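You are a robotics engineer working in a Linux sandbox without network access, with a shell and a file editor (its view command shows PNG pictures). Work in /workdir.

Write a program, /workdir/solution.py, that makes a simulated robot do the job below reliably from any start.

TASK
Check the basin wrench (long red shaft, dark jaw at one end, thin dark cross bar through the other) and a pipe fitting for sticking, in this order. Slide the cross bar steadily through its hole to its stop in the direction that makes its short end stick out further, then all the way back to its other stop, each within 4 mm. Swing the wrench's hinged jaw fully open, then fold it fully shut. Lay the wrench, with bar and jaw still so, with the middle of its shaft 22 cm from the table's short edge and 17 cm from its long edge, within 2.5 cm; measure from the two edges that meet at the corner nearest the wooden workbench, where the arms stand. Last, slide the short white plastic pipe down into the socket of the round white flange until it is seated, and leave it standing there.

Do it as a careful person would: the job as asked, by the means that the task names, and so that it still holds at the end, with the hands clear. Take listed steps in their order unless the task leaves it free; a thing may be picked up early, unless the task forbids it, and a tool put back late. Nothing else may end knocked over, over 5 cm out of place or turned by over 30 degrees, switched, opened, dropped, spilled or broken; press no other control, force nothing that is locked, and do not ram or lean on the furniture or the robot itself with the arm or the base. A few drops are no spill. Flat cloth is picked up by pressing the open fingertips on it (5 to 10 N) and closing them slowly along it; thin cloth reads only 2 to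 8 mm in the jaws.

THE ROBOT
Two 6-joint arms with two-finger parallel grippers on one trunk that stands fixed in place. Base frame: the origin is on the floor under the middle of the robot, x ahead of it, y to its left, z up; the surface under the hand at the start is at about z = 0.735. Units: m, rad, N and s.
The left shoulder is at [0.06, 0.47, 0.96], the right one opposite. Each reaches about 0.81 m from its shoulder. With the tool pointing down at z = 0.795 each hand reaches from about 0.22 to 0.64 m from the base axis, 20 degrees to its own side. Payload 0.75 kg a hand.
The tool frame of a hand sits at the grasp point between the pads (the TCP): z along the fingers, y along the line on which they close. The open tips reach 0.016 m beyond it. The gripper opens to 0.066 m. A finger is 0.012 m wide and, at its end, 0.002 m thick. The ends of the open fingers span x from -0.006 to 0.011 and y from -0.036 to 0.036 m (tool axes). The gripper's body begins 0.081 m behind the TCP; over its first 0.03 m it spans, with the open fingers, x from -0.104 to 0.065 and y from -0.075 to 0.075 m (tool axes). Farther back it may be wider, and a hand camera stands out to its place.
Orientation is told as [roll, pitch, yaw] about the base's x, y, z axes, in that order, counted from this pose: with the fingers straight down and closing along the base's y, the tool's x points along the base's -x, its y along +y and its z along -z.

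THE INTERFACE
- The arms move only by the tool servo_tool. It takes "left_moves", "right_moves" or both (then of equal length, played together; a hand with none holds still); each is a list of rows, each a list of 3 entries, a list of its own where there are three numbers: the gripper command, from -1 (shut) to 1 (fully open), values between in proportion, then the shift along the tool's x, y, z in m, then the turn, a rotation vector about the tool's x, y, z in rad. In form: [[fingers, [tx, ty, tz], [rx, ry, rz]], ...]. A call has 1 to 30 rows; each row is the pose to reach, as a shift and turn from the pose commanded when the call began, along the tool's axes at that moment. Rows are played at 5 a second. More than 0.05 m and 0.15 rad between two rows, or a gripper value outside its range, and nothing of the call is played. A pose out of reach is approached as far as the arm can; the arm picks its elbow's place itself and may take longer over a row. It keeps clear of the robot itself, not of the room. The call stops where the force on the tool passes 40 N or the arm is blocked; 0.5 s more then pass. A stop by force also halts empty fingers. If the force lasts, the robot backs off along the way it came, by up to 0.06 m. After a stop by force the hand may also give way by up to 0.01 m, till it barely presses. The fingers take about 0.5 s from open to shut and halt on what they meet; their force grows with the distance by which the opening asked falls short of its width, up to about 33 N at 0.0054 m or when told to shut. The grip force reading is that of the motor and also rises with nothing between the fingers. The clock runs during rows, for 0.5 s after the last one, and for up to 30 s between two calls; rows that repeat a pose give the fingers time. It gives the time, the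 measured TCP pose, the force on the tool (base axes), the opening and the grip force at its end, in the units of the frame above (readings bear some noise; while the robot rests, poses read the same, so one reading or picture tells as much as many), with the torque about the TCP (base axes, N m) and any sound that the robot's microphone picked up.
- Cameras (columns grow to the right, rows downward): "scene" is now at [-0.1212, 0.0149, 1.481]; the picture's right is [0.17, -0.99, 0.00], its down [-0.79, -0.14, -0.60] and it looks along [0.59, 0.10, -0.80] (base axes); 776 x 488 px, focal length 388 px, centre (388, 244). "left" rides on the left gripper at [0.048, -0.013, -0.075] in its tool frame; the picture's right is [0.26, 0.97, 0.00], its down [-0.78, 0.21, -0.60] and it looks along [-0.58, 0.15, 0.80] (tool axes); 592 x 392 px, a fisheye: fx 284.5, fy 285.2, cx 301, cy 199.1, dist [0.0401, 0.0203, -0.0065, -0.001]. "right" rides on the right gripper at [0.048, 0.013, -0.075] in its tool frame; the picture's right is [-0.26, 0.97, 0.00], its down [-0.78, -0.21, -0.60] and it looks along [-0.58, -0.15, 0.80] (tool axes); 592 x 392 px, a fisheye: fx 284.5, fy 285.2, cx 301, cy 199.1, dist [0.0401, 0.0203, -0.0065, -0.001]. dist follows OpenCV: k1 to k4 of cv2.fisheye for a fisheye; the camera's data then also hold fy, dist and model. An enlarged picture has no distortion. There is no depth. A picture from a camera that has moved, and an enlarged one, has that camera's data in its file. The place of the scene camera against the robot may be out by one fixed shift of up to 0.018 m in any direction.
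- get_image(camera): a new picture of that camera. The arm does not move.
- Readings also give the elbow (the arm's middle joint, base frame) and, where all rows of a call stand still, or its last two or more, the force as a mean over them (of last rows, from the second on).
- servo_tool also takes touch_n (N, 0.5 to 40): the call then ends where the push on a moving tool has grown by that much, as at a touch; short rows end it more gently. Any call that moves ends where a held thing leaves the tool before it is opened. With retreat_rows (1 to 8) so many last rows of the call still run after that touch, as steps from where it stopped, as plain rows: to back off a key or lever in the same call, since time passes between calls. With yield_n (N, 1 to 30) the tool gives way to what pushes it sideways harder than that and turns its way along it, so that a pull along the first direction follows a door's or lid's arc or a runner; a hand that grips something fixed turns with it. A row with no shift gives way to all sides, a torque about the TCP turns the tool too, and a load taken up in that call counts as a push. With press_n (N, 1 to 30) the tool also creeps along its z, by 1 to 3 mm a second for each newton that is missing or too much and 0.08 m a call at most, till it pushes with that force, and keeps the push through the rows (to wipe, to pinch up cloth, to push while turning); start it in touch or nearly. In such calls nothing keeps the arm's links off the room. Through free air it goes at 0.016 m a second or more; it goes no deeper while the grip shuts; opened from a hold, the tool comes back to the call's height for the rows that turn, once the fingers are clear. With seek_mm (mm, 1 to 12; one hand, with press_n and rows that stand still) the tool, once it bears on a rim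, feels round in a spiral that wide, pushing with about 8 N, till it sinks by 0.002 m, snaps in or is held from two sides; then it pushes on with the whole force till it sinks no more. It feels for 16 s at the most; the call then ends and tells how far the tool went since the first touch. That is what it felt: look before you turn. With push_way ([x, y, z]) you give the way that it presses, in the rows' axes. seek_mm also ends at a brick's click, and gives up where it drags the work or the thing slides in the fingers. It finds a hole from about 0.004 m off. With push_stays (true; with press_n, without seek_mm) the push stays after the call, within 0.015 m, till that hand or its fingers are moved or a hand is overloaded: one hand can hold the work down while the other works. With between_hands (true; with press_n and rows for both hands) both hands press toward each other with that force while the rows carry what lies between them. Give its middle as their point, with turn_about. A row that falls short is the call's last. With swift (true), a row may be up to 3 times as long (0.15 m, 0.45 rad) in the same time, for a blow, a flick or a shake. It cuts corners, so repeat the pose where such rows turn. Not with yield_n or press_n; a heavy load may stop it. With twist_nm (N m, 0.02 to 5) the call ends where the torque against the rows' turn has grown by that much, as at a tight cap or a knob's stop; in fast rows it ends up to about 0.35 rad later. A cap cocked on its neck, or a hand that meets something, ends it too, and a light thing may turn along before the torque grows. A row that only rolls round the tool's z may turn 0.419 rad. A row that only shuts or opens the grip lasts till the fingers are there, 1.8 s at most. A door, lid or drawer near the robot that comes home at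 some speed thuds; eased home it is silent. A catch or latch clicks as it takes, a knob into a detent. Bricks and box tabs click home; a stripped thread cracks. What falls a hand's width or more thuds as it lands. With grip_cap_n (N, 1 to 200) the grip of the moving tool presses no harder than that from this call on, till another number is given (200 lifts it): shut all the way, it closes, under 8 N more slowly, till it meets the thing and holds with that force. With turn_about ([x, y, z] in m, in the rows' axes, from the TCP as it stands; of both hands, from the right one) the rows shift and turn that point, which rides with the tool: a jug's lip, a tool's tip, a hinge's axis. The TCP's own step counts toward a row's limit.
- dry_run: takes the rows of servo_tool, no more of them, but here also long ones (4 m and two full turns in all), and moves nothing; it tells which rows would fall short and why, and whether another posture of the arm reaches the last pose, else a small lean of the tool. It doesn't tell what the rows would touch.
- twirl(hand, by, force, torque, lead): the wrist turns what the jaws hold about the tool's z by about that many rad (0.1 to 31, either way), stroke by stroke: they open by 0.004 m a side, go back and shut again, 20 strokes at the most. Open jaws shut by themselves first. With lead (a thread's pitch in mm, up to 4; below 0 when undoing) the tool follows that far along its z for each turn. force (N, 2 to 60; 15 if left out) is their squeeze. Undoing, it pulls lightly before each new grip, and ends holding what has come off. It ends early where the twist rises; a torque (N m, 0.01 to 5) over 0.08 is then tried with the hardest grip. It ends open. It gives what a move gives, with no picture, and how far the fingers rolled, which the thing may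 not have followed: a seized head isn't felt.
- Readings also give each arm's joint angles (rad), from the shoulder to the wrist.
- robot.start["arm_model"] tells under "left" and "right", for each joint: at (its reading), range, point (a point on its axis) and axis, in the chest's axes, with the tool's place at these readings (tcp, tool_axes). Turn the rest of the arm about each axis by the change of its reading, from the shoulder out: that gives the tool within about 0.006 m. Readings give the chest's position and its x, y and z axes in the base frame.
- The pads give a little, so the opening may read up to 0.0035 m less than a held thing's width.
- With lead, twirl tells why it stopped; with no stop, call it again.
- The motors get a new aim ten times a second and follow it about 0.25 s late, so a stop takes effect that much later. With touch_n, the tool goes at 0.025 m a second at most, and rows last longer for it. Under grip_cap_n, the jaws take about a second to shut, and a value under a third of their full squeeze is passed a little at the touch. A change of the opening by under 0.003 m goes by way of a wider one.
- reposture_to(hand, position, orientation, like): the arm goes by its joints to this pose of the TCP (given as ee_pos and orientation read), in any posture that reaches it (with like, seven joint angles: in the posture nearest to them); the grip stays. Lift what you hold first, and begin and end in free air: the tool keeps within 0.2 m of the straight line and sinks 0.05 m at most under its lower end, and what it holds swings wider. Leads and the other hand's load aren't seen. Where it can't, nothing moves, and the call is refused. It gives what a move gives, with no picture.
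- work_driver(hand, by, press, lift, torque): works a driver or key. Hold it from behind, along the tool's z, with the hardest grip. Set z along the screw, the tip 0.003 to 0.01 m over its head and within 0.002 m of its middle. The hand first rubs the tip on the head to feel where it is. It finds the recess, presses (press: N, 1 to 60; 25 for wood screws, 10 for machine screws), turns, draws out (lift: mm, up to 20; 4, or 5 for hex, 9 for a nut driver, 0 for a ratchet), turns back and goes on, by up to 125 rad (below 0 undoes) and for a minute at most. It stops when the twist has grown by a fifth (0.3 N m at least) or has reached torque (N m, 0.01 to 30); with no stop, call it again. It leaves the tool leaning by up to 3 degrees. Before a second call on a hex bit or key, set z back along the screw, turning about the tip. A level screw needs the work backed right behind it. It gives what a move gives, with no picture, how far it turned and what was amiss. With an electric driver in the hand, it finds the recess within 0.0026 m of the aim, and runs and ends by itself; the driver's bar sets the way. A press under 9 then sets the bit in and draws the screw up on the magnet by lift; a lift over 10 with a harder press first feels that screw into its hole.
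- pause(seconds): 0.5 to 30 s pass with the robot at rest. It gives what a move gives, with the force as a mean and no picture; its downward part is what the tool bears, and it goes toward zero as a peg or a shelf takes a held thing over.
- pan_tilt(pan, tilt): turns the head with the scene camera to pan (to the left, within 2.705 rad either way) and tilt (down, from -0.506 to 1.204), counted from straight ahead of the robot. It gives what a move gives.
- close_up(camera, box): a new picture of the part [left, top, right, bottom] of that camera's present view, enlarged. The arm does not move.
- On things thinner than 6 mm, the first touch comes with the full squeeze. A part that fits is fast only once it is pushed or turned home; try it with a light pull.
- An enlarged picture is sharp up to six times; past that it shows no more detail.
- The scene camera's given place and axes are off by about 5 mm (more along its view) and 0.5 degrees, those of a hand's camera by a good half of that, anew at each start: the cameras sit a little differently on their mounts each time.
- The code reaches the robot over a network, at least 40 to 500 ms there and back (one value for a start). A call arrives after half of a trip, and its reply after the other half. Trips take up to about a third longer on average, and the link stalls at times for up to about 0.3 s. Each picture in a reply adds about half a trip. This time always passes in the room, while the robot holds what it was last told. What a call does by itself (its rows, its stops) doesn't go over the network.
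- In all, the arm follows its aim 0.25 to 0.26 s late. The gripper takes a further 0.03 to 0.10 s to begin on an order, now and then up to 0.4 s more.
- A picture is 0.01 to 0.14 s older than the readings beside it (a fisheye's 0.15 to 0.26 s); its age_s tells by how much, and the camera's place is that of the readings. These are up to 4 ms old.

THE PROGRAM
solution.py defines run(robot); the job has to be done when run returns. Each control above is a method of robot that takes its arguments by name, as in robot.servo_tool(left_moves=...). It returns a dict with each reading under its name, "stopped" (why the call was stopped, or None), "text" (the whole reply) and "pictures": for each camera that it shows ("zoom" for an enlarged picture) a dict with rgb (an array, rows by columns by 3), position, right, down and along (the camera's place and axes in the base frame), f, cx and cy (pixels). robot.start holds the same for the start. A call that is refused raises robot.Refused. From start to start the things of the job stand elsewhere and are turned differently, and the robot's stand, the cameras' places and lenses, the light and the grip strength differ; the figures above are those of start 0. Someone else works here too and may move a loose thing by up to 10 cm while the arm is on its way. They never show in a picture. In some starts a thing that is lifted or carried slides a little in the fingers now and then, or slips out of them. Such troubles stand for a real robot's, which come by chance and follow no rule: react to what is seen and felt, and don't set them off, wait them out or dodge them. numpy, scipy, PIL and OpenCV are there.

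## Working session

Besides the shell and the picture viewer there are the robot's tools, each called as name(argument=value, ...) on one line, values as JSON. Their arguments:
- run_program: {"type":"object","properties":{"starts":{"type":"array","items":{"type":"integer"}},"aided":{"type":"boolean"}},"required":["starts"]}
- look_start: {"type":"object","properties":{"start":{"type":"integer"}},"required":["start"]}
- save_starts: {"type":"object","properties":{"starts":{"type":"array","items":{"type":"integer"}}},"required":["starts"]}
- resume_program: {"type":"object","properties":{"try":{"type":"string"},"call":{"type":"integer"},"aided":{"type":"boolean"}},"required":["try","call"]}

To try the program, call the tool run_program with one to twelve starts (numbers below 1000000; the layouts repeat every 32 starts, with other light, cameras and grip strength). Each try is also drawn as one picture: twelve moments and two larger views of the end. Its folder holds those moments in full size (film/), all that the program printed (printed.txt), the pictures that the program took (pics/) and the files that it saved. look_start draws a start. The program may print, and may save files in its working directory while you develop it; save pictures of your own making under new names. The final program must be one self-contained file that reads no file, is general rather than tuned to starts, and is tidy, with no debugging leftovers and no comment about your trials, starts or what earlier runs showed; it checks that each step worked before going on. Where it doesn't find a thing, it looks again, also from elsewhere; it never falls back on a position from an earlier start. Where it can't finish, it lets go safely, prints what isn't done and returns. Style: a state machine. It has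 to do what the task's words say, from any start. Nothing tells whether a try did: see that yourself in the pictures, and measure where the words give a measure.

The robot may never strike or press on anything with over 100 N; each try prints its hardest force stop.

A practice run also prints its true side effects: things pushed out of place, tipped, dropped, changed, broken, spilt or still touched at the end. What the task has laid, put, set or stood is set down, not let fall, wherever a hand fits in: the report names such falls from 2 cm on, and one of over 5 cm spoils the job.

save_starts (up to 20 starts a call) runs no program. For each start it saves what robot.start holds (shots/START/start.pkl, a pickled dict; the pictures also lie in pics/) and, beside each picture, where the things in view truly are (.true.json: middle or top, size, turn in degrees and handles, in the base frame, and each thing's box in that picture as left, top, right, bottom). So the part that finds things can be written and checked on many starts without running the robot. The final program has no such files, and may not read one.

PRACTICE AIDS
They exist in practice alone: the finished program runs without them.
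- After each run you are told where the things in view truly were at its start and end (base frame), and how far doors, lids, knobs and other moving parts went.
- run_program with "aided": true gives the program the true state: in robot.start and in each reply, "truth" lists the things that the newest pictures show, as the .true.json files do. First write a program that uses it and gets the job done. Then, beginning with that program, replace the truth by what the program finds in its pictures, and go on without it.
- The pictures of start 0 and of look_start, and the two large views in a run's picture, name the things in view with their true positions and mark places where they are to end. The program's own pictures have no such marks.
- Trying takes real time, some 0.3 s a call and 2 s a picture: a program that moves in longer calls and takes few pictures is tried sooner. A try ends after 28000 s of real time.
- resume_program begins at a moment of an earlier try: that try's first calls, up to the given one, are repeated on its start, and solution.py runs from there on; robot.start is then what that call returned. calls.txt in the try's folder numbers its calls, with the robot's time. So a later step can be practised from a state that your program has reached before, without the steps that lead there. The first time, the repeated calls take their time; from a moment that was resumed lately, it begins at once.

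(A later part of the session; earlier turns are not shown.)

```bash
cd /workdir && cat src/d_things.py scratch/common.py
```

```text
# ---------------------------------------------------------------- the things

class Chart:
    """A view as seen from above, to try a thing at all places of a square at once."""

    def __init__(self, view, thing, middle, radius):
        self.view, self.thing, self.middle = view, thing, np.array(middle[:2])
        self.n, self.pad = int(radius / thing.cell), int(thing.size / thing.cell) + 4
        self.layers, self.answers = {}, {}

    def layer(self, level):
        if level not in self.layers:
            rgb, shown = self.view.from_above(self.middle, self.n + self.pad, self.thing.cell, TABLE + 0.008 * level + 0.001)
            features = edge_features(rgb)
            slopes = [cv2.Sobel(features, cv2.CV_32F, dx, 1 - dx) / 8 for dx in (1, 0)]
            self.layers[level] = shown, *slopes, self.thing.paint(cv2.blur(rgb, (3, 3)), self.view.white)
        return self.layers[level]

    def answer(self, level, kind, way):
        """Where there is an edge of this kind that faces this way; with no kind, where the colour suits."""
        if (level, kind, way) not in self.answers:
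            shown, gx, gy, value = self.layer(level)
            if kind is not None:
                gx, gy = gx[..., kind], gy[..., kind]
                slope = gx ** 2 + gy ** 2 + 1e-6
                facing = -(gx * np.cos(way * np.pi / 12) + gy * np.sin(way * np.pi / 12)) / np.sqrt(slope)
                value = (facing if kind == PALE else np.maximum(facing, 0)) ** 10 * slope / (1 + slope)
            self.answers[level, kind, way] = np.dstack([value * shown, shown]).astype(np.float32)
        return self.answers[level, kind, way]

    def tally(self, points, kinds=None, angles=0.0, least=0.55):
        """The mean answer at these points, for each shift of them; it fades where too few of them are in view."""
        size = 2 * self.n + 1
        cells = np.clip(np.round((points[:, :2] - self.middle) / self.thing.cell).astype(int) + self.pad, 0, 2 * self.pad)
        levels = np.round((points[:, 2] - TABLE) / 0.008).astype(int)
        ways = np.round(angles * 12 / np.pi).astype(int) % 24
        total = np.zeros((size, size, 2), np.float32)
        for r, c, *key in np.broadcast(cells[:, 1], cells[:, 0], levels, kinds, ways):
            total += self.answer(*key)[r:r + size, c:c + size]
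        return total[..., 0] / np.maximum(total[..., 1], least * len(points))


class Thing:
    """A thing that lies flat; x holds its x, y, z and yaw, and whatever else of it can move."""

    cell = 0.002
    reaches = (0.006, 0.003, 0.002, 0.001)
    period = 2 * np.pi

    def __init__(self):
        self.x = np.array(self.rest, float)

    def poses(self, x):
        return [flat_frame(*x[:4])] * len(self.bodies)

    @property
    def pose(self):
        return flat_frame(*self.x[:4])

    def paint(self, rgb, white):
        """How well colours suit the thing, from 0 to 1."""
        L = np.log(rgb + 6.0) - np.log(white + 6.0)
        return np.clip((L.mean(-1) + 1.5) / 0.5, 0, 1) * np.clip((0.55 - np.ptp(L, axis=-1)) / 0.2, 0, 1)

    def likeness(self, chart, poses):
        """How much each place of a chart looks like the thing, from 0 to 1."""
        view = chart.view
        samples = outline(view, self.bodies, poses)
        samples = samples[::1 + len(samples) // 130]
        points = placed(samples, poses)
        along = view.hit(view.project(placed(samples, poses, 0.001)), points[:, 2]) - points
        edges = chart.tally(points, samples[:, 7].astype(int), np.arctan2(along[:, 0], -along[:, 1]))
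        return edges * chart.tally(apply(poses[0], self.core)) ** 2

    def search(self, view, middle, radius, swing=None, count=4, allowed=None):
        """Rough places within a square where a picture looks like the thing, the best first, each with its likeness."""
        chart = Chart(view, self, middle, radius)
        step = 1.6 * self.cell / self.size
        yaws = np.arange(0, self.period, step) if swing is None else self.x[3] + np.arange(-(swing // step), swing // step + 1) * step
        s = np.arange(-chart.n, chart.n + 1) * self.cell
        places = np.dstack(np.meshgrid(middle[0] + s, middle[1] + s))
        best, turns = np.zeros((2, len(s), len(s)))
        for yaw in yaws:
            score = self.likeness(chart, self.poses(np.r_[middle[:2], self.x[2], yaw, self.x[4:]]))
            turns[score > best] = yaw
            best = np.maximum(best, score)
        if allowed is not None:
            best *= allowed(places, turns)
        found = []
        for _ in range(count):
            r, c = np.unravel_index(best.argmax(), best.shape)
            found.append((best[r, c], np.r_[places[r, c], self.x[2], turns[r, c], self.x[4:]]))
            cv2.circle(best, (int(c), int(r)), 2 if radius < 0.05 else 6, 0, -1)
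        return found

    def fit(self, views, guess):
        return Fit(views, self.bodies, self.poses, guess, self.spread, self.reaches)


def spots(a, b, radius, n):
    """Discs (x, y, radius) in a row."""
    return np.c_[np.linspace(a, b, n), np.full(n, radius)]


SHAFT_RADIUS = 0.0088
BAR_TRAVEL = 0.030
BAR_LINE = np.array([[-0.1210, -0.0224], [-0.1231, -0.007], [-0.1238, 0.016], [-0.1248, 0.034],
                     [-0.1277, 0.054], [-0.1341, 0.076], [-0.1432, 0.0996]])
JAW_TRAVEL = np.radians(60)
JAW_PIVOT = np.array([0.1408, 0.0039, 0.001])


def wrench_bodies():
    line = np.c_[BAR_LINE, np.full(len(BAR_LINE), -0.001)]
    shaft = [(rod([-0.14, 0, -0.001], [0.126, 0, 0.001], SHAFT_RADIUS), RED, 0.003),
             (prism([(0.125, -0.0082), (0.1396, -0.0082), (0.1396, 0.0082), (0.125, 0.0082)], -0.01, 0.012), DARK, 0.0015)]
    bar = [(rod(a, b, 0.0043, 16), DARK, 0.002) for a, b in zip(line, line[1:])]
    bar.append((rod(line[0], line[0] + 0.0047 * unit(line[0] - line[1]), 0.0063, 24), DARK, 0.001))
    back = [(0.0008, 0.0122), (0.0109, 0.0082), (0.0121, -0.0307), (0.0026, -0.0399), (0.0002, -0.029)]
    hook = [(0.0026, -0.0399), (-0.0131, -0.0352), (-0.0142, -0.0196), (0.0002, -0.018)]
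    jaw = [(prism(part, -0.0087, 0.0087), DARK, 0.0015) for part in (back, hook)]
    return [shaft, bar, jaw]


class Wrench(Thing):
    """Origin in the shaft's middle, x toward the jaw, y toward the bar's long end; the bar slides and the jaw turns."""

    name = 'basin wrench'
    size = 0.19
    cell = 0.003
    rest = (0, 0, TABLE + 0.009, 0, 0.01, 0)
    spread = (0.01, 0.01, 0, 0.04, 0.01, 0.1)
    bodies = wrench_bodies()
    core = np.linspace([-0.13, 0, 0], [0.12, 0, 0], 26)

    def poses(self, x):
        T = flat_frame(*x[:4])
        return [T, T @ frame(p=-Y * x[4]), T @ frame(turn(Z * x[5]), JAW_PIVOT)]

    def paint(self, rgb, white):
        L = np.log(rgb + 6.0) - np.log(white + 6.0)
        return np.clip((L[..., 0] - L[..., 1] - 0.15) / 0.25, 0, 1)


PIPE_LENGTH, PIPE_RADIUS, PIPE_BORE = 0.110, 0.01065, 0.0079


class Pipe(Thing):
    """Origin in its middle, x along it."""

    name = 'white pipe'
    size = 0.09
    period = np.pi
    rest = (0, 0, TABLE + PIPE_RADIUS, 0)
    spread = (0.01, 0.01, 0, 0.08)
    bodies = [[(rod(-X * PIPE_LENGTH / 2, X * PIPE_LENGTH / 2, PIPE_RADIUS), PALE, 0.002)]
              + [(ring(way * PIPE_LENGTH / 2, X, radius), PALE, 0.0015, way) for way in (X, -X) for radius in (PIPE_RADIUS, PIPE_BORE)]]
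    core = np.array([(x, y, 0) for x in np.linspace(-0.04, 0.04, 7) for y in (-0.007, 0, 0.007)])
    halo = np.array([(x, y, 0) for x in np.linspace(-0.05, 0.05, 6) for y in (-0.03, -0.02, 0.02, 0.03)])
    beyond = np.array([(x, y, 0) for x in (0.068, 0.075, 0.082) for y in (-0.012, -0.006, 0, 0.006, 0.012)])

    def likeness(self, chart, poses):
        """Its shading runs along it, and stops at its ends."""
        grain, *ends = (chart.tally(apply(poses[0], points), PALE, yaw_of(poses[0]) + np.pi / 2)
                        for points in (self.core, self.beyond, -self.beyond))
        return super().likeness(chart, poses) * chart.tally(apply(poses[0], self.halo)) * grain * (1 - 0.8 * ends[0]) * (1 - 0.8 * ends[1])


PLATE_RADIUS, PLATE_TOP = 0.045, 0.006
BOSS_RADIUS, BOSS_TOP, BORE_RADIUS = 0.0164, 0.032, 0.0116


class Flange(Thing):
    """Origin under its middle."""

    name = 'flange'
    size = 0.05
    period = 0.01
    rest = (0, 0, TABLE, 0)
    spread = (0.01, 0.01, 0, 0)
    bodies = [[(ring(Z * PLATE_TOP, Z, PLATE_RADIUS, 48), PALE, 0.003, Z)],
              [(rod(Z * PLATE_TOP, Z * BOSS_TOP, BOSS_RADIUS), PALE, 0.002),
               (ring(Z * BOSS_TOP, Z, BOSS_RADIUS), PALE, 0.002, Z),
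               (ring(Z * BOSS_TOP, Z, BORE_RADIUS), PALE, 0.001, Z)]]
    core = ring(Z * PLATE_TOP, Z, 0.036, 16)


TABLE_HALF = np.array([0.61, 0.30])
TABLE_CORNERS = np.array([[1, 1], [-1, 1], [-1, -1], [1, -1]])


class Table(Thing):
    """Origin in the middle of its top, x along its long edges."""

    name = 'table'
    size = 0.7
    cell = 0.014
    period = np.pi
    reaches = (0.04, 0.02, 0.01, 0.005)
    rest = (0, 0, TABLE, 0)
    spread = (0.03, 0.03, 0, 0.05)
    bodies = [[(np.vstack([ring([*(c * (TABLE_HALF - 0.055)), z], Z, r) for c in TABLE_CORNERS
                           for z, r in ((0, 0.045), (-0.003, 0.052), (-0.01, 0.055))]), BRIGHT, 0.008)]]
    core = np.array([(x, y, 0) for x in np.linspace(-0.56, 0.56, 9) for y in np.linspace(-0.26, 0.26, 5)])

    def paint(self, rgb, white):
        """Anything but the brownish floor may be the table or lie on it."""
        L = np.log(rgb + 6.0) - np.log(white + 6.0)
        return 1 - np.clip((L[..., 0] - L[..., 2] - 0.15) / 0.1, 0, 1) * (L.mean(-1) > -1.2)


def tool(p, yaw, pitch=0.0, roll=0.0):
    return frame(turn(Z*yaw) @ turn(Y*pitch) @ turn(X*roll) @ DOWN, p)
def aimed(arm, target, dist, yaw, pitch=0.0, roll=0.0):
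    T = tool((0,0,0), yaw, pitch, roll); C = T @ arm.mount
    d = C[:3,:3] @ unit([0, -0.35, 1])
    return shifted(T, np.asarray(target) - d*dist - C[:3,3])
def azimuth(arm, p): return np.arctan2(*(np.asarray(p) - arm.chain.points[1])[1::-1])
def calib(arm, target):
    az = azimuth(arm, target); views = []
    for yaw, pitch, roll, dist in ((0,0,0,.24),(0.9,-0.3,0,.24),(1.2,-0.2,-0.35,.26),(0.3,-0.5,0.3,.22),(-0.3,0.0,-0.3,.28),(-1.0,-0.2,0.3,.24),(-0.8,-0.4,0,.22),(0,-0.6,0,.26)):
        T = aimed(arm, target, dist, az+yaw, pitch, roll)
        try: arm.go(T, 0.04)
        except Trouble as e: print('skip', yaw); continue
        views.append(arm.look())
    arm.calibrate(views)
    return views
def park(a): a.travel(tool((0.3, np.sign(a.chain.points[1][1])*0.55, 1.05), 0))
def near_yaw(arm, p, yaw):
    az = azimuth(arm, p); return az + (yaw - az + np.pi/2) % np.pi - np.pi/2
def fit_truth(robot, views):
    w, b, j = (truth(robot.last, n) for n in ('basin wrench', 'wrench cross bar', 'wrench jaw'))
    best = None
    for d in (-0.008, 0, 0.008):
        a = np.radians(w['yaw']); x = [w['centre'][0]+d*np.cos(a), w['centre'][1]+d*np.sin(a), 0.746, a, b['now'] if b else 0.008, np.radians(j['now']) if j else 0]
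        f = Fit(views, WRENCH, wrench_poses, x, [.01,.01,.004,.03,.003,.05], (0.012,0.008,0.004,0.002))
        if best is None or f.support() > best.support(): best = f
    print('fit', best.x[:3].round(4), np.degrees(best.x[3]).round(1), best.x[4].round(4), np.degrees(best.x[5]).round(1), [round(float(best.support(b)),2) for b in range(3)], state(robot.last))
    return best.x
def survey(robot, arm):
    for _ in range(3):
        w = truth(robot.last,'basin wrench'); W = flat_frame(*w['centre'], np.radians(w['yaw'])); V = []
        for p, dy in ((-0.06, 0.4), (0.06, -0.4)):
            arm.go(aimed(arm, apply(W,(p,0,0)), 0.165, near_yaw(arm, W[:3,3], yaw_of(W)+np.pi/2)+dy, -0.1), 0.04); V.append(arm.look())
        if norm(np.subtract(truth(robot.last,'basin wrench')['centre'], w['centre'])) < 0.003: break
    return fit_truth(robot, V)
def say(robot, arm, tag):
    print(tag, arm.pose[:3,3].round(4), 'F', arm.force, 'w', arm.width, arm.reply['stopped'] or '', state(robot.last))
def dump(**kw):
    for k,v in kw.items():
        if k.startswith('views'): kw[k] = [{**w.__dict__, 'features': None} for w in v]
    pickle.dump(kw, open('log.pkl','wb'))
def multi(views, bodies, poses, x, spread, r=0.008):
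    fits = [Fit(views, bodies, poses, np.array(x)+np.r_[dx,dy,np.zeros(len(x)-2)], spread, (0.008,0.004,0.002,0.001)) for dx,dy in ((0,0),(r,0),(-r,0),(0,r),(0,-r))]
    return max(fits, key=lambda f: f.support())
def visit(arm, target, dist, options, load=np.zeros((0,3))):
    az = azimuth(arm, target)
    c, T = min(((arm.cost([T])+0.3*k/len(options), T) for k,(y,p,r) in enumerate(options) for T in [aimed(arm, target, dist, az+y, p, r)]), key=lambda b:b[0])
    if not np.isfinite(c): return False
    arm.travel(T, load); return True
def calib2(arm, target):
    views = []
    for yaw, pitch, roll, dist in ((0,0,0,.24),(0.9,-0.3,0,.24),(1.2,-0.2,-0.35,.26),(0.3,-0.5,0.3,.22),(-0.3,0.0,-0.3,.28),(-1.0,-0.2,0.3,.24),(-0.8,-0.4,0,.22),(0,-0.6,0,.26)):
        if visit(arm, target, dist, [(yaw,pitch+d,roll) for d in (0,-0.15,0.15,-0.3)]): views.append(arm.look())
    arm.calibrate(views); return views
def pstate(robot):
    p, f = truth(robot.last,'white pipe stub'), truth(robot.last,'socket flange')
    return f"P {p and (p['centre'], p['yaw'], p['tilt'], p['foot_top_z'])} F {f and (f['centre'], f['tilt'])}"
def psay(robot, arm, tag): print(tag, arm.pose[:3,3].round(4), 'F', arm.force, 'w', arm.width, (arm.reply['stopped'] or '')[:70], pstate(robot))
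```

```bash
cd /workdir && ls scratch tools runs && cat scratch/e9.py scratch/e8.py scratch/e6.py && cat tools/dev.py tools/build.sh
```

```text
runs:
002_start1
004_start28
005_start5
006_start0
007_start28
008_start28
008_start4
008_start5
009_start4
009_start9
010_start24
010_start9
011_start5
011_start9
012_start14
013_start14
013_start3
014_start14
014_start25
015_start25
015_start6
016_start25
017_start3
018_start33
018_start37
018_start42
018_start50
018_start54
018_start60
019_start33
019_start42
019_start50

scratch:
008_start28.png
008_start28_ba.pkl
008_start28_fit.pkl
008_start4.png
008_start4_ba.pkl
008_start4_fit.pkl
008_start5_ba.pkl
a.png
a3.py
b.png
ba.py
c1.py
common.py
e1.py
e10.py
e2.py
e3.py
e4.py
e5.py
e6.py
e7.py
e8.py
e9.py
f1.py
f2.py
fr.py
g1.py
g2.py
g3.py
g4.py
h1.py
id.py
id2.py
m0.png
m1.png
m2.png
m3.png
o1.py
o28.txt
o4.txt
o5.txt
p1.py
p2.py
p3.py
s1.py
s2.py
t1.py
t2.py
t3.py
tz.py
v1.py
v2.py
v3.py
v4.py
v5.py
v6.py
w1.py
w2.py

tools:
base.py
build.sh
dev.py
eng.py
kin.py
load.py
models.py
mont.py
tab.py
def pinch(point, closing, lean, depth):
    R = turn(Z*(closing-np.pi/2)) @ turn(Y*lean) @ DOWN
    return frame(R, point - R @ [0.004, 0, TIP-depth])
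def scene_look(robot, whole, c, half):
    uv = whole.project([[c[0]+a*half[0], c[1]+b*half[1], TABLE] for a in (-1,1) for b in (-1,1)])
    box = np.r_[np.maximum(uv.min(0),0), np.minimum(uv.max(0),[776,488])].round().astype(int).tolist()
    return View(robot.close_up(camera='scene', box=box)['pictures']['zoom'])
def tx(robot):
    w, b, j = (truth(robot.last, n) for n in ('basin wrench', 'wrench cross bar', 'wrench jaw'))
    return [*w['centre'][:2], 0.746, np.radians(w['yaw']), b['now'] if b else 0.008, np.radians(j['now']) if j else 0]
def run(robot):
    robot = Spy(robot)
    L, R = Arm(robot,'left'), Arm(robot,'right')
    park(L); park(R); robot.pan_tilt(pan=0.0, tilt=0.85)
    whole = View(robot.close_up(camera='scene', box=[0,0,776,488])['pictures']['zoom']); S = [whole]
    T0 = robot.last['truth']; x = tx(robot)
    for y in (-0.3, 0, 0.3): S.append(scene_look(robot, whole, (0.43,y), (0.25,0.3)))
    for n, h in (('basin wrench',0.17), ('white pipe stub',0.08), ('socket flange',0.08)):
        t = truth({'truth':T0}, n)
        if t: S.append(scene_look(robot, whole, t['centre'], (h,h)))
    dump(views_scene=S, truth=T0)
    def options(x, d):
        W, B, J = wrench_poses(x); p = apply(B, (-0.1206, -0.023, -0.002)); out = []
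        for a in (L, R):
            for e in (0, np.pi):
                for lean in (0, -0.15, 0.15):
                    T = pinch(p, x[3]+0.1+e, lean, 0.0055)
                    out.append((a.cost([shifted(T, Z*0.05), T, shifted(T, -W[:3,1]*d)]) + abs(lean), a, T, e, lean))
        return sorted(out, key=lambda o: o[0])
    c, arm, T, e, lean = options(x, 0.028)[0]
    V = calib2(arm, x[:3]); press = (0.0, 0.005, 0.010)[int(x[0]*1000) % 3]
    print(arm.side, round(c,2), e, lean, 'press', press)
    for target in (0.036, -0.006):
        for _ in range(3):
            x = tx(robot); c, _, T, e, lean = [o for o in options(x, target-x[4]) if o[1] is arm][0]
            arm.travel(shifted(T, Z*0.06)); V.append(arm.look())
            if norm(np.subtract(tx(robot), x)[:2]) < 0.003: break
        f = max((Fit(V[-1:], WRENCH, wrench_poses, np.array(x)+[dx,dy,0,0,0,0], [.01,.01,.001,.03,.003,0], (0.012,0.008,0.004,0.002)) for dx,dy in ((0,0),(.008,0),(-.008,0),(0,.008),(0,-.008))), key=lambda f: f.support()); x = f.x
        c, _, T, e, lean = [o for o in options(x, target-x[4]) if o[1] is arm][0]
        arm.grip(0.032); arm.go(shifted(T, Z*0.025), 0.012, 0.0015); arm.go(T, 0.006, 0.001); s0 = state(robot.last); arm.grip(0); w = arm.width
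        T1 = shifted(T, -Z*press); arm.go(T1, 0.004, free=False); z = arm.pose[2,3]-T[2,3]
        E = shifted(T1, -wrench_poses(x)[0][:3,1]*(target-x[4]))
        arm.follow(between(T1, E, 0.0018), free=False)
        print(target, 'fit', x[4].round(4), round(f.support(),2), s0, 'w', w, 'dz', z.round(4), '->', state(robot.last), (gap(arm.pose, shifted(E, Z*press))[:3]*1000).round(1), arm.reply['stopped'] or '')
        V.append(arm.look())
        arm.go(shifted(arm.pose, Z*0.0005), free=False); arm.grip(0.032); arm.go(shifted(arm.pose, Z*0.04), 0.012); arm.grip(OPEN)
    V.append(arm.look()); print('end', state(robot.last))
    dump(views_scene=S, truth=T0, views=V, side=arm.side, zero=arm.zero, mount=arm.mount)
def upright(p, az): return frame(np.array([-Z, turn(Z*az)@Y, turn(Z*az)@X]).T, p)
def run(robot):
    robot = Spy(robot)
    L, R = Arm(robot,'left'), Arm(robot,'right')
    p, f = truth(robot.start,'white pipe stub'), truth(robot.start,'socket flange')
    arm, other = (R,L) if f['centre'][1] < 0.2 else (L,R)
    park(other); V = calib2(arm, (np.array(p['centre'])+f['centre'])/2)
    fl = multi(V, FLANGE, flange_poses, [*f['centre'][:2],0.735], [.01,.01,.004]).x
    x = multi(V, PIPE, pipe_poses, [*p['centre'],np.radians(p['yaw'])], [.01,.01,.004,.05]).x; print(fl, x)
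    al, Lg = 0.35, 0.06
    zt, xt = -Z*np.cos(al)+X*np.sin(al), X*np.cos(al)+Z*np.sin(al)
    H = frame(np.array([xt, np.cross(zt,xt), zt]).T, X*(0.055-Lg) - 0.0085*zt - 0.003*xt)   # tool in the pipe's frame
    opts = []
    for e in (0, np.pi):
        T = flat_frame(*x[:3], x[3]+e) @ H; opts.append((arm.cost([shifted(T, Z*0.05), T]), T))
    c, T = min(opts, key=lambda o:o[0]); q = arm.chain.posture(T); print('grasp', [o[0] for o in opts], np.degrees(q).round())
    arm.grip(0.045); arm.travel(shifted(T, Z*0.05)); arm.go(shifted(T, Z*0.03), 0.01, 0.0015); V.append(arm.look()); psay(robot, arm, 'above')
    arm.go(T, 0.006, 0.001); psay(robot, arm, 'down'); P = T @ inv(H); arm.grip(0); G = inv(arm.pose) @ P; psay(robot, arm, 'grip')
    arm.go(shifted(T, Z*0.04), 0.01); V.append(arm.look((100,0,500,200))); psay(robot, arm, 'lifted')
    load = apply(G, rod(-X*0.055, X*0.055, 0.011, 4)); opts = []
    for az in np.arange(-np.pi, np.pi, 0.15):
        Ti = upright(fl + Z*(0.006+0.055), az) @ inv(G); opts.append((arm.cost([shifted(Ti, Z*0.06), shifted(Ti, Z*0.03), Ti]), Ti, az))
    c, Ti, az = min(opts, key=lambda o:o[0]); q = arm.chain.posture(Ti); print('insert', c, np.degrees(q).round(), np.degrees(az), np.degrees(azimuth(arm, fl)))
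    arm.travel(shifted(Ti, Z*0.06), load); psay(robot, arm, 'over'); V.append(arm.look((100,0,500,200)))
    arm.go(shifted(Ti, Z*0.032), 0.006, 0.0006); V.append(arm.look((100,0,500,200))); psay(robot, arm, 'near'); print('CALL', robot.n, (gap(arm.pose, shifted(Ti, Z*0.032))*1000).round(1))
    dump(views=V, G=G, fl=fl, zero=arm.zero, mount=arm.mount)
    robot.close_up(camera='scene', box=View(robot.start['pictures']['scene']).project(fl+Z*0.04).round().astype(int)[[0,1,0,1]].__add__([-60,-40,60,40]).tolist())
    for h in (0.026, 0.021, 0.012, 0.0, -0.003):
        ok = arm.go(shifted(Ti, Z*h), 0.002, free=False); psay(robot, arm, f'in {h}')
        if not ok: break
    arm.look((100,0,500,200))
    arm.grip(0.045); arm.go(shifted(arm.pose, -arm.pose[:3,2]*0.05), 0.01); arm.look(); psay(robot, arm, 'end')
    print((arm.extra_friction*1000).round(1))
def run(robot):
    robot = Spy(robot)
    L, R = Arm(robot,'left'), Arm(robot,'right')
    w = truth(robot.start,'basin wrench')
    arm, other = (L,R) if w['centre'][1] > -0.05 else (R,L)
    park(other); calib(arm, w['centre'])
    x = survey(robot, arm); W, B, J = wrench_poses(x)
    p = apply(B, (-0.1277, 0.056, 0)); p[2] = x[2] - 0.010 + 0.016 + 0.002
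    T = tool(p - 0*W[:3,1], near_yaw(arm, p, x[3] + np.pi/2 + 0.2))
    arm.grip(0.03); arm.go(shifted(T, Z*0.04), 0.03, 0.002); arm.look(); say(robot, arm, 'above'); arm.go(T, 0.008, 0.001); say(robot, arm, 'down')
    arm.grip(0); arm.look(); say(robot, arm, 'gripped'); print('CALL', robot.n)
    for d in (0.01, 0.02, 0.03, 0.02, 0.01, 0, -0.01, -0.018):
        arm.go(shifted(T, -W[:3,1]*d), 0.002, free=False); say(robot, arm, f'slide {d}')
    arm.look(); arm.grip(0.03); arm.go(shifted(arm.pose, Z*0.06)); arm.grip(0.066)
    x = survey(robot, arm); W, B, J = wrench_poses(x)
    p = apply(J, (-0.001, -0.028, 0)); p[2] = x[2] - 0.010 + 0.016 + 0.004
    T = tool(p, near_yaw(arm, p, x[3] + np.pi/2 + 0.5) - 0.5)
    arm.grip(0.045); arm.go(shifted(T, Z*0.04), 0.03, 0.002); arm.look(); arm.go(T, 0.008, 0.001); say(robot, arm, 'down')
    arm.grip(0); arm.look(); say(robot, arm, 'gripped'); print('CALL', robot.n); a0 = 0
    for a in (20, 40, 65, 40, 20, -5):
        arm.follow([swung(T, J[:3,3], Z*np.radians(b)) for b in np.linspace(a0, a, 8)[1:]], free=False); a0 = a; say(robot, arm, f'swing {a}')
    arm.look(); arm.grip(0.045); arm.go(shifted(arm.pose, Z*0.06)); arm.grip(0.066); survey(robot, arm)
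    print((arm.lag_fix*1000).round(1))
import sys, glob, json, os
for _f in sorted(glob.glob('/workdir/src/[a-z]_*.py')): exec(compile(open(_f).read(), _f, 'exec'))
def save(path, im): cv2.imwrite(path, np.ascontiguousarray(np.clip(im,0,255).astype(np.uint8)[..., ::-1]) if im.ndim == 3 else im)
def grid(ims, cols, w=None):
    if w: ims = [cv2.resize(i, (w, int(i.shape[0]*w/i.shape[1])), interpolation=cv2.INTER_AREA) for i in ims]
    H = max(i.shape[0] for i in ims); W = max(i.shape[1] for i in ims); rows = (len(ims)+cols-1)//cols
    out = np.zeros((H*rows, W*cols, 3), np.uint8)
    for k, i in enumerate(ims):
        if i.ndim == 2: i = np.dstack([i]*3)
        out[k//cols*H:k//cols*H+i.shape[0], k%cols*W:k%cols*W+i.shape[1]] = i
    return out
def load_view(path):
    d = json.load(open(path[:-4]+'.json')); d['rgb'] = cv2.imread(path)[..., ::-1].copy(); return View(d)
def ortho(view, T, xr, yr, res):
    xs = np.arange(xr[0], xr[1], res); ys = np.arange(yr[1], yr[0], -res); A, B = np.meshgrid(xs, ys)
    uv = view.project(apply(T, np.dstack([A, B, 0*A]))).astype(np.float32)
    return cv2.remap(view.rgb, uv[..., 0], uv[..., 1], cv2.INTER_CUBIC)
def marks(view, fit, v=0, scale=1):
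    im = cv2.resize(view.rgb, None, fx=scale, fy=scale, interpolation=cv2.INTER_CUBIC)
    for m, h in zip(fit.marks, fit.hit):
        if m[0] == v: cv2.circle(im, tuple(((m[1:3]+0.5)*scale*8-4).astype(int).tolist()), 8, (0, 255, 0) if h > 0.4 else (0, 80, 255), -1, cv2.LINE_AA, 3)
    return im
def crop(im, uv, m=20, size=400):
    lo = uv.min(0)-m; hi = uv.max(0)+m; c = (lo+hi)/2; s = (hi-lo).max()
    M = np.array([[size/s, 0, size/2-c[0]*size/s], [0, size/s, size/2-c[1]*size/s]])
    return cv2.warpAffine(im, M, (size, size), flags=cv2.INTER_CUBIC)
def views_of(run, key='views'):
    D = pickle.load(open(f'/workdir/runs/{run}/log.pkl','rb')); out = []
    for d in D[key]:
        v = View.__new__(View); v.__dict__.update(d); v.white = whiteness(v.rgb); out.append(v)
    return out, D
#!/bin/bash
# usage: build.sh [experiment.py]
cd /workdir; cat src/[a-z]_*.py $1 > solution.py; python3 -m py_compile solution.py
```

```bash
cd /workdir && cat tools/tab.py && python3 tools/tab.py | head -50 && cat shots/0/pics/*scene*.true.json | head -c 3500
```

```text
import json,pickle,glob
import numpy as np
for s in range(32):
    T={}
    for c in ['scene','left','right']:
        for t in json.load(open(f'shots/{s}/pics/000_{c}.true.json'))['things']:
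            T[t['name']]=t
    d=pickle.load(open(f'shots/{s}/start.pkl','rb'))
    def g(n,*k):
        t=T.get(n)
        if not t: return 'NONE'
        return ' '.join(str(t.get(x)) for x in k)
    print(s,'W',g('basin wrench','centre','yaw'),'| bar',g('wrench cross bar','centre','axis','now'),'| jaw',g('wrench jaw','centre','pivot','axis','now'))
    print('    pipe',g('white pipe stub','centre','yaw','size'),'| fl',g('socket flange','centre'),'| tube',g('bagged supply tube','centre','yaw'), d['text'].split('\n')[-1], d['pictures']['scene']['position'])
0 W [0.373, 0.048, 0.745] 46.0 | bar [0.262, -0.024, 0.744] [0.72, -0.69, 0.0] 0.008 | jaw [0.481, 0.143, 0.746] [0.468, 0.152, 0.745] [0.0, 0.0, 1.0] 0.2
    pipe [0.425, -0.033, 0.746] -32.0 [0.11, 0.021, 0.021] | fl [0.511, 0.026, 0.751] | tube [0.379, 0.251, 0.745] 43.0 head pan, tilt: [0.171, 0.925] [-0.1212  0.0149  1.481 ]
1 W [0.353, 0.162, 0.745] 46.0 | bar [0.243, 0.091, 0.744] [0.72, -0.69, 0.0] 0.008 | jaw [0.462, 0.258, 0.746] [0.448, 0.267, 0.745] [0.0, 0.0, 1.0] 0.2
    pipe [0.358, -0.076, 0.746] 89.0 [0.11, 0.021, 0.021] | fl [0.419, 0.059, 0.751] | tube [0.344, 0.286, 0.745] 43.0 head pan, tilt: [-0.29, 1.021] [-0.1307 -0.0228  1.4729]
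2 W [0.36, 0.174, 0.745] 46.0 | bar [0.25, 0.102, 0.744] [0.72, -0.69, 0.0] 0.008 | jaw [0.469, 0.269, 0.746] [0.455, 0.278, 0.745] [0.0, 0.0, 1.0] 0.2
    pipe [0.423, -0.058, 0.746] -161.0 [0.11, 0.021, 0.021] | fl [0.419, 0.078, 0.751] | tube [0.344, 0.286, 0.745] 43.0 head pan, tilt: [-0.101, 1.096] [-0.1341 -0.0074  1.4672]
3 W [0.41, 0.157, 0.745] 46.0 | bar [0.299, 0.085, 0.745] [0.72, -0.69, -0.03] 0.008 | jaw [0.518, 0.252, 0.746] [0.505, 0.261, 0.745] [0.02, -0.03, 1.0] 0.2
    pipe [0.429, -0.155, 0.746] 11.0 [0.11, 0.021, 0.021] | fl [0.436, 0.045, 0.751] | tube [0.379, 0.251, 0.745] 43.0 head pan, tilt: [-0.182, 0.998] [-0.1269 -0.0147  1.4747]
4 W [0.343, 0.072, 0.745] 46.0 | bar [0.232, 0.001, 0.744] [0.72, -0.69, 0.0] 0.008 | jaw [0.451, 0.168, 0.746] [0.438, 0.177, 0.745] [0.0, 0.0, 1.0] 0.2
    pipe [0.368, -0.037, 0.746] 60.0 [0.11, 0.021, 0.021] | fl [0.447, 0.071, 0.751] | tube [0.344, 0.286, 0.745] 43.0 head pan, tilt: [0.347, 1.189] [-0.1461  0.0221  1.4608]
5 W [0.376, -0.108, 0.745] 1.0 | bar [0.248, -0.08, 0.744] [0.02, -1.0, 0.0] 0.008 | jaw [0.521, -0.117, 0.746] [0.517, -0.101, 0.745] [-0.01, 0.0, 1.0] 0.2
    pipe [0.252, -0.333, 0.746] -4.0 [0.11, 0.021, 0.021] | fl [0.38, -0.293, 0.751] | tube [0.445, -0.041, 0.745] -2.0 head pan, tilt: [-0.658, 0.939] [-0.1388 -0.0526  1.4798]
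6 W [0.365, 0.139, 0.745] 46.0 | bar [0.255, 0.068, 0.744] [0.72, -0.69, 0.0] 0.008 | jaw [0.473, 0.234, 0.746] [0.46, 0.243, 0.745] [0.0, 0.0, 1.0] 0.2
    pipe [0.414, -0.104, 0.746] 50.0 [0.11, 0.021, 0.021] | fl [0.47, 0.03, 0.751] | tube [0.379, 0.251, 0.745] 43.0 head pan, tilt: [-0.206, 1.075] [-0.1335 -0.0155  1.4688]
7 W [0.352, 0.062, 0.745] 46.0 | bar [0.241, -0.009, 0.744] [0.72, -0.69, 0.0] 0.008 | jaw [0.46, 0.157, 0.746] [0.447, 0.166, 0.745] [0.0, 0.0, 1.0] 0.2
    pipe [0.412, -0.135, 0.746] 87.0 [0.11, 0.021, 0.021] | fl [0.453, 0.021, 0.751] | tube [0.379, 0.251, 0.745] 43.0 head pan, tilt: [-0.379, 0.995] [-0.131  -0.0303  1.4751]
8 W [0.386, 0.075, 0.745] 46.0 | bar [0.275, 0.003, 0.744] [0.72, -0.69, 0.0] 0.008 | jaw [0.494, 0.17, 0.746] [0.481, 0.179, 0.745] [0.0, 0.0, 1.0] 0.2
    pipe [0.456, -0.203, 0.746] 134.0 [0.11, 0.021, 0.021] | fl [0.462, 0.018, 0.751] | tube [0.379, 0.251, 0.745] 43.0 head pan, tilt: [-0.058, 0.941] [-0.1212 -0.0049  1.4796]
9 W [0.39, 0.075, 0.745] 46.0 | bar [0.279, 0.003, 0.744] [0.72, -0.69, 0.0] 0.008 | jaw [0.498, 0.17, 0.746] [0.485, 0.179, 0.745] [0.0, 0.0, 1.0] 0.2
    pipe [0.387, -0.086, 0.746] -31.0 [0.11, 0.021, 0.021] | fl [0.495, -0.028, 0.751] | tube [0.379, 0.251, 0.745] 43.0 head pan, tilt: [0.03, 1.1] [-0.1341  0.0022  1.467 ]
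10 W [0.433, 0.149, 0.745] 46.0 | bar [0.323, 0.077, 0.744] [0.72, -0.69, -0.02] 0.008 | jaw [0.542, 0.244, 0.746] [0.528, 0.253, 0.745] [0.01, -0.02, 1.0] 0.2
    pipe [0.3, -0.055, 0.746] -35.0 [0.11, 0.021, 0.021] | fl [0.451, -0.003, 0.751] | tube [0.379, 0.251, 0.745] 43.0 head pan, tilt: [0.393, 0.915] [-0.1259  0.0336  1.4819]
11 W [0.346, 0.08, 0.745] 46.0 | bar [0.235, 0.009, 0.744] [0.72, -0.69, 0.0] 0.008 | jaw [0.454, 0.176, 0.746] [0.441, 0.185, 0.745] [0.0, 0.0, 1.0] 0.2
    pipe [0.348, -0.066, 0.746] -176.0 [0.11, 0.021, 0.021] | fl [0.47, 0.016, 0.751] | tube [0.379, 0.251, 0.745] 43.0 head pan, tilt: [-0.272, 0.913] [-0.1222 -0.0237  1.4821]
12 W [0.352, 0.134, 0.745] 46.0 | bar [0.241, 0.063, 0.744] [0.72, -0.69, 0.0] 0.008 | jaw [0.46, 0.229, 0.746] [0.447, 0.238, 0.745] [0.0, 0.0, 1.0] 0.2
    pipe [0.351, -0.069, 0.746] 53.0 [0.11, 0.021, 0.021] | fl [0.501, -0.068, 0.751] | tube [0.379, 0.251, 0.745] 43.0 head pan, tilt: [-0.265, 1.03] [-0.1309 -0.0206  1.4722]
13 W [0.342, 0.094, 0.745] 46.0 | bar [0.231, 0.023, 0.744] [0.72, -0.69, 0.0] 0.008 | jaw [0.45, 0.19, 0.746] [0.437, 0.199, 0.745] [0.0, 0.0, 1.0] 0.2
    pipe [0.438, -0.064, 0.746] -138.0 [0.11, 0.021, 0.021] | fl [0.438, 0.071, 0.751] | tube [0.344, 0.286, 0.745] 43.0 head pan, tilt: [0.456, 1.173] [-0.1474  0.0292  1.4619]
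14 W [0.378, 0.114, 0.745] 46.0 | bar [0.267, 0.042, 0.744] [0.72, -0.69, 0.0] 0.008 | jaw [0.486, 0.209, 0.746] [0.473, 0.218, 0.745] [0.0, 0.0, 1.0] 0.2
    pipe [0.325, -0.073, 0.746] 134.0 [0.11, 0.021, 0.021] | fl [0.449, 0.015, 0.751] | tube [0.379, 0.251, 0.745] 43.0 head pan, tilt: [-0.246, 1.084] [-0.1349 -0.0183  1.4682]
15 W [0.35, 0.121, 0.745] 46.0 | bar [0.239, 0.049, 0.744] [0.72, -0.69, 0.0] 0.008 | jaw [0.458, 0.216, 0.746] [0.445, 0.225, 0.745] [0.0, 0.0, 1.0] 0.2
    pipe [0.301, -0.054, 0.746] -72.0 [0.11, 0.021, 0.021] | fl [0.512, -0.052, 0.751] | tube [0.379, 0.251, 0.745] 43.0 head pan, tilt: [0.073, 0.841] [-0.1143  0.0068  1.4884]
16 W [0.409, 0.081, 0.745] 46.0 | bar [0.298, 0.009, 0.744] [0.72, -0.69, 0.0] 0.008 | jaw [0.517, 0.176, 0.746] [0.504, 0.185, 0.745] [0.0, 0.0, 1.0] 0.2
    pipe [0.456, -0.153, 0.746] 33.0 [0.11, 0.021, 0.021] | fl [0.453, -0.008, 0.751] | tube [0.379, 0.251, 0.745] 43.0 head pan, tilt: [0.014, 0.998] [-1.2560e-01  1.1000e-03  1.4748e+00]
17 W [0.357, 0.06, 0.745] 46.0 | bar [0.246, -0.012, 0.744] [0.72, -0.69, 0.0] 0.008 | jaw [0.465, 0.155, 0.746] [0.452, 0.164, 0.745] [0.0, 0.0, 1.0] 0.2
    pipe [0.39, -0.124, 0.746] 102.0 [0.11, 0.021, 0.021] | fl [0.447, 0.02, 0.751] | tube [0.379, 0.251, 0.745] 43.0 head pan, tilt: [-0.293, 1.054] [-0.1335 -0.0221  1.4703]
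18 W [0.449, 0.064, 0.745] 46.0 | bar [0.338, -0.007, 0.744] [0.72, -0.69, 0.0] 0.008 | jaw [0.557, 0.159, 0.746] [0.544, 0.168, 0.745] [0.0, 0.0, 1.0] 0.2
    pipe [0.394, -0.111, 0.746] -172.0 [0.11, 0.021, 0.021] | fl [0.491, -0.04, 0.751] | tube [0.379, 0.251, 0.745] 43.0 head pan, tilt: [-0.145, 0.869] [-0.1168 -0.0132  1.4859]
19 W [0.415, 0.139, 0.745] 46.0 | bar [0.304, 0.067, 0.744] [0.72, -0.69, 0.0] 0.008 | jaw [0.523, 0.234, 0.746] [0.51, 0.243, 0.745] [0.0, 0.0, 1.0] 0.2
    pipe [0.384, -0.049, 0.746] -117.0 [0.11, 0.021, 0.021] | fl [0.511, 0.026, 0.751] | tube [0.379, 0.251, 0.745] 43.0 head pan, tilt: [0.106, 1.093] [-0.1339  0.0077  1.4675]
20 W [0.415, 0.08, 0.745] 46.0 | bar [0.305, 0.009, 0.744] [0.72, -0.69, 0.0] 0.008 | jaw [0.524, 0.176, 0.746] [0.51, 0.185, 0.745] [0.0, 0.0, 1.0] 0.2
    pipe [0.396, -0.102, 0.746] 132.0 [0.11, 0.021, 0.021] | fl [0.476, -0.046, 0.751] | tube [0.379, 0.251, 0.745] 43.0 head pan, tilt: [0.049, 0.904] [-0.1185  0.0042  1.4828]
21 W [0.388, 0.085, 0.745] 46.0 | bar [0.278, 0.013, 0.744] [0.72, -0.69, 0.0] 0.008 | jaw [0.497, 0.18, 0.746] [0.484, 0.189, 0.745] [0.0, 0.0, 1.0] 0.2
    pipe [0.397, -0.049, 0.746] -57.0 [0.11, 0.021, 0.021] | fl [0.472, 0.022, 0.751] | tube [0.379, 0.251, 0.745] 43.0 head pan, tilt: [-0.103, 1.016] [-0.1274 -0.0082  1.4734]
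22 W [0.342, 0.121, 0.745] 46.0 | bar [0.231, 0.05, 0.744] [0.72, -0.69, 0.0] 0.008 | jaw [0.45, 0.217, 0.746] [0.437, 0.226, 0.745] [0.0, 0.0, 1.0] 0.2
    pipe [0.523, -0.075, 0.746] 51.0 [0.11, 0.021, 0.021] | fl [0.395, -0.008, 0.751] | tube [0.379, 0.251, 0.745] 43.0 head pan, tilt: [0.01, 0.927] [-1.2010e-01  1.0000e-03  1.4807e+00]
23 W [0.376, 0.07, 0.745] 46.0 | bar [0.265, -0.001, 0.744] [0.72, -0.69, 0.0] 0.008 | jaw [0.484, 0.166, 0.746] [0.471, 0.175, 0.745] [0.0, 0.0, 1.0] 0.2
    pipe [0.455, -0.091, 0.746] -57.0 [0.11, 0.021, 0.021] | fl [0.511, 0.026, 0.751] | tube [0.379, 0.251, 0.745] 43.0 head pan, tilt: [0.051, 1.072] [-0.1318  0.0038  1.469 ]
24 W [0.429, 0.143, 0.745] 46.0 | bar [0.318, 0.072, 0.744] [0.72, -0.69, 0.0] 0.008 | jaw [0.537, 0.238, 0.746] [0.524, 0.247, 0.745] [0.0, 0.0, 1.0] 0.1
    pipe [0.451, -0.12, 0.746] -146.0 [0.11, 0.021, 0.021] | fl [0.46, 0.031, 0.751] | tube [0.379, 0.251, 0.745] 43.0 head pan, tilt: [0.192, 0.86] [-0.1169  0.0174  1.4868]
{"time_s": 0.0, "things": [{"name": "wrench cross bar", "centre": [0.262, -0.024, 0.744], "moves": "slides", "axis": [0.72, -0.69, 0.0], "now": 0.008, "shut_open": [0.0, 0.03], "box": [417, 296, 456, 336]}, {"name": "wrench jaw", "centre": [0.481, 0.143, 0.746], "moves": "turns", "axis": [0.0, 0.0, 1.0], "pivot": [0.468, 0.152, 0.745], "now": 0.2, "shut_open": [0.0, 60.0], "box": [365, 221, 385, 236]}, {"name": "basin wrench", "centre": [0.373, 0.048, 0.745], "size": [0.28, 0.02, 0.022], "yaw": 46.0, "tilt": 0, "foot_top_z": [0.733, 0.757], "box": [369, 228, 452, 317]}, {"name": "white pipe stub", "centre": [0.425, -0.033, 0.746], "size": [0.11, 0.021, 0.021], "yaw": -32.0, "tilt": 0, "foot_top_z": [0.735, 0.756], "box": [427, 239, 461, 274]}, {"name": "socket flange", "centre": [0.511,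 0.026, 0.751], "size": [0.09, 0.09, 0.032], "yaw": -45.0, "tilt": 0, "foot_top_z": [0.735, 0.767], "box": [405, 213, 441, 242]}, {"name": "bagged supply tube", "centre": [0.379, 0.251, 0.745], "size": [0.358, 0.058, 0.02], "yaw": 43.0, "tilt": 0, "foot_top_z": [0.735, 0.755], "box": [280, 204, 375, 320]}, {"name": "large roller wheel", "centre": [0.537, 0.104, 0.747], "moves": "turns", "axis": [0.03, 0.64, 0.77], "pivot": [0.537, 0.104, 0.747], "now": 0.7, "shut_open": [0.0, 360.0], "box": [389, 208, 399, 218]}, {"name": "rubber eraser block", "centre": [0.552, -0.177, 0.747], "size": [0.031, 0.03, 0.018], "yaw": 35.0, "tilt": 0, "foot_top_z": [0.738, 0.756]}, {"name": "square key", "centre": [0.58, -0.175, 0.742], "size": [0.047, 0.011, 0.009], "yaw": -56.0, "tilt": 0, "foot_top_z": [0.738, 0.747]}, {"name": "rubber stopper", "centre": [0.574, -0.202, 0.746], "size": [0.029, 0.029, 0.016], "yaw": 45.0, "tilt": 0, "foot_top_z": [0.738, 0.754], "box": [510, 212, 521, 221]}, {"name": "brass slug", "centre": [0.6, -0.157, 0.741], "size": [0.013, 0.013, 0.007], "yaw": 45.0, "tilt": 0, "foot_top_z": [0.738, 0.745]}, {"name": "carpenter pencil", "centre": [0.604, -0.139, 0.741], "size": [0.065, 0.012, 0.006], "yaw": 27.0, "tilt": 0, "foot_top_z": [0.738, 0.744]}, {"name": "steel coupler", "centre": [0.604, -0.177, 0.744], "size": [0.022, 0.022, 0.013], "yaw": 45.0, "tilt": 0, "foot_top_z": [0.738, 0.751]}, {"name": "brad box", "centre": [0.604, 0.317, 0.746], "size": [0.054, 0.036, 0.022], "yaw": 108.0, "tilt": 0, "foot_top_z": [0.735, 0.757], "box": [309, 177, 331, 194]}, {"name": "rubber washer", "centre": [0.623, -0.156, 0.74], "size": [0.016, 0.015, 0.005], "yaw": 45.0, "tilt": 0, "foot_top_z": [0.738, 0.743]}, {"name": "spline roller", "centre": [0.625, 0.099, 0.747], "size":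 [0.191, 0.023, 0.023], "yaw": -3.0, "tilt": 40, "foot_top_z": [0.731, 0.763], "box": [391, 165, 409, 214]}]}
```

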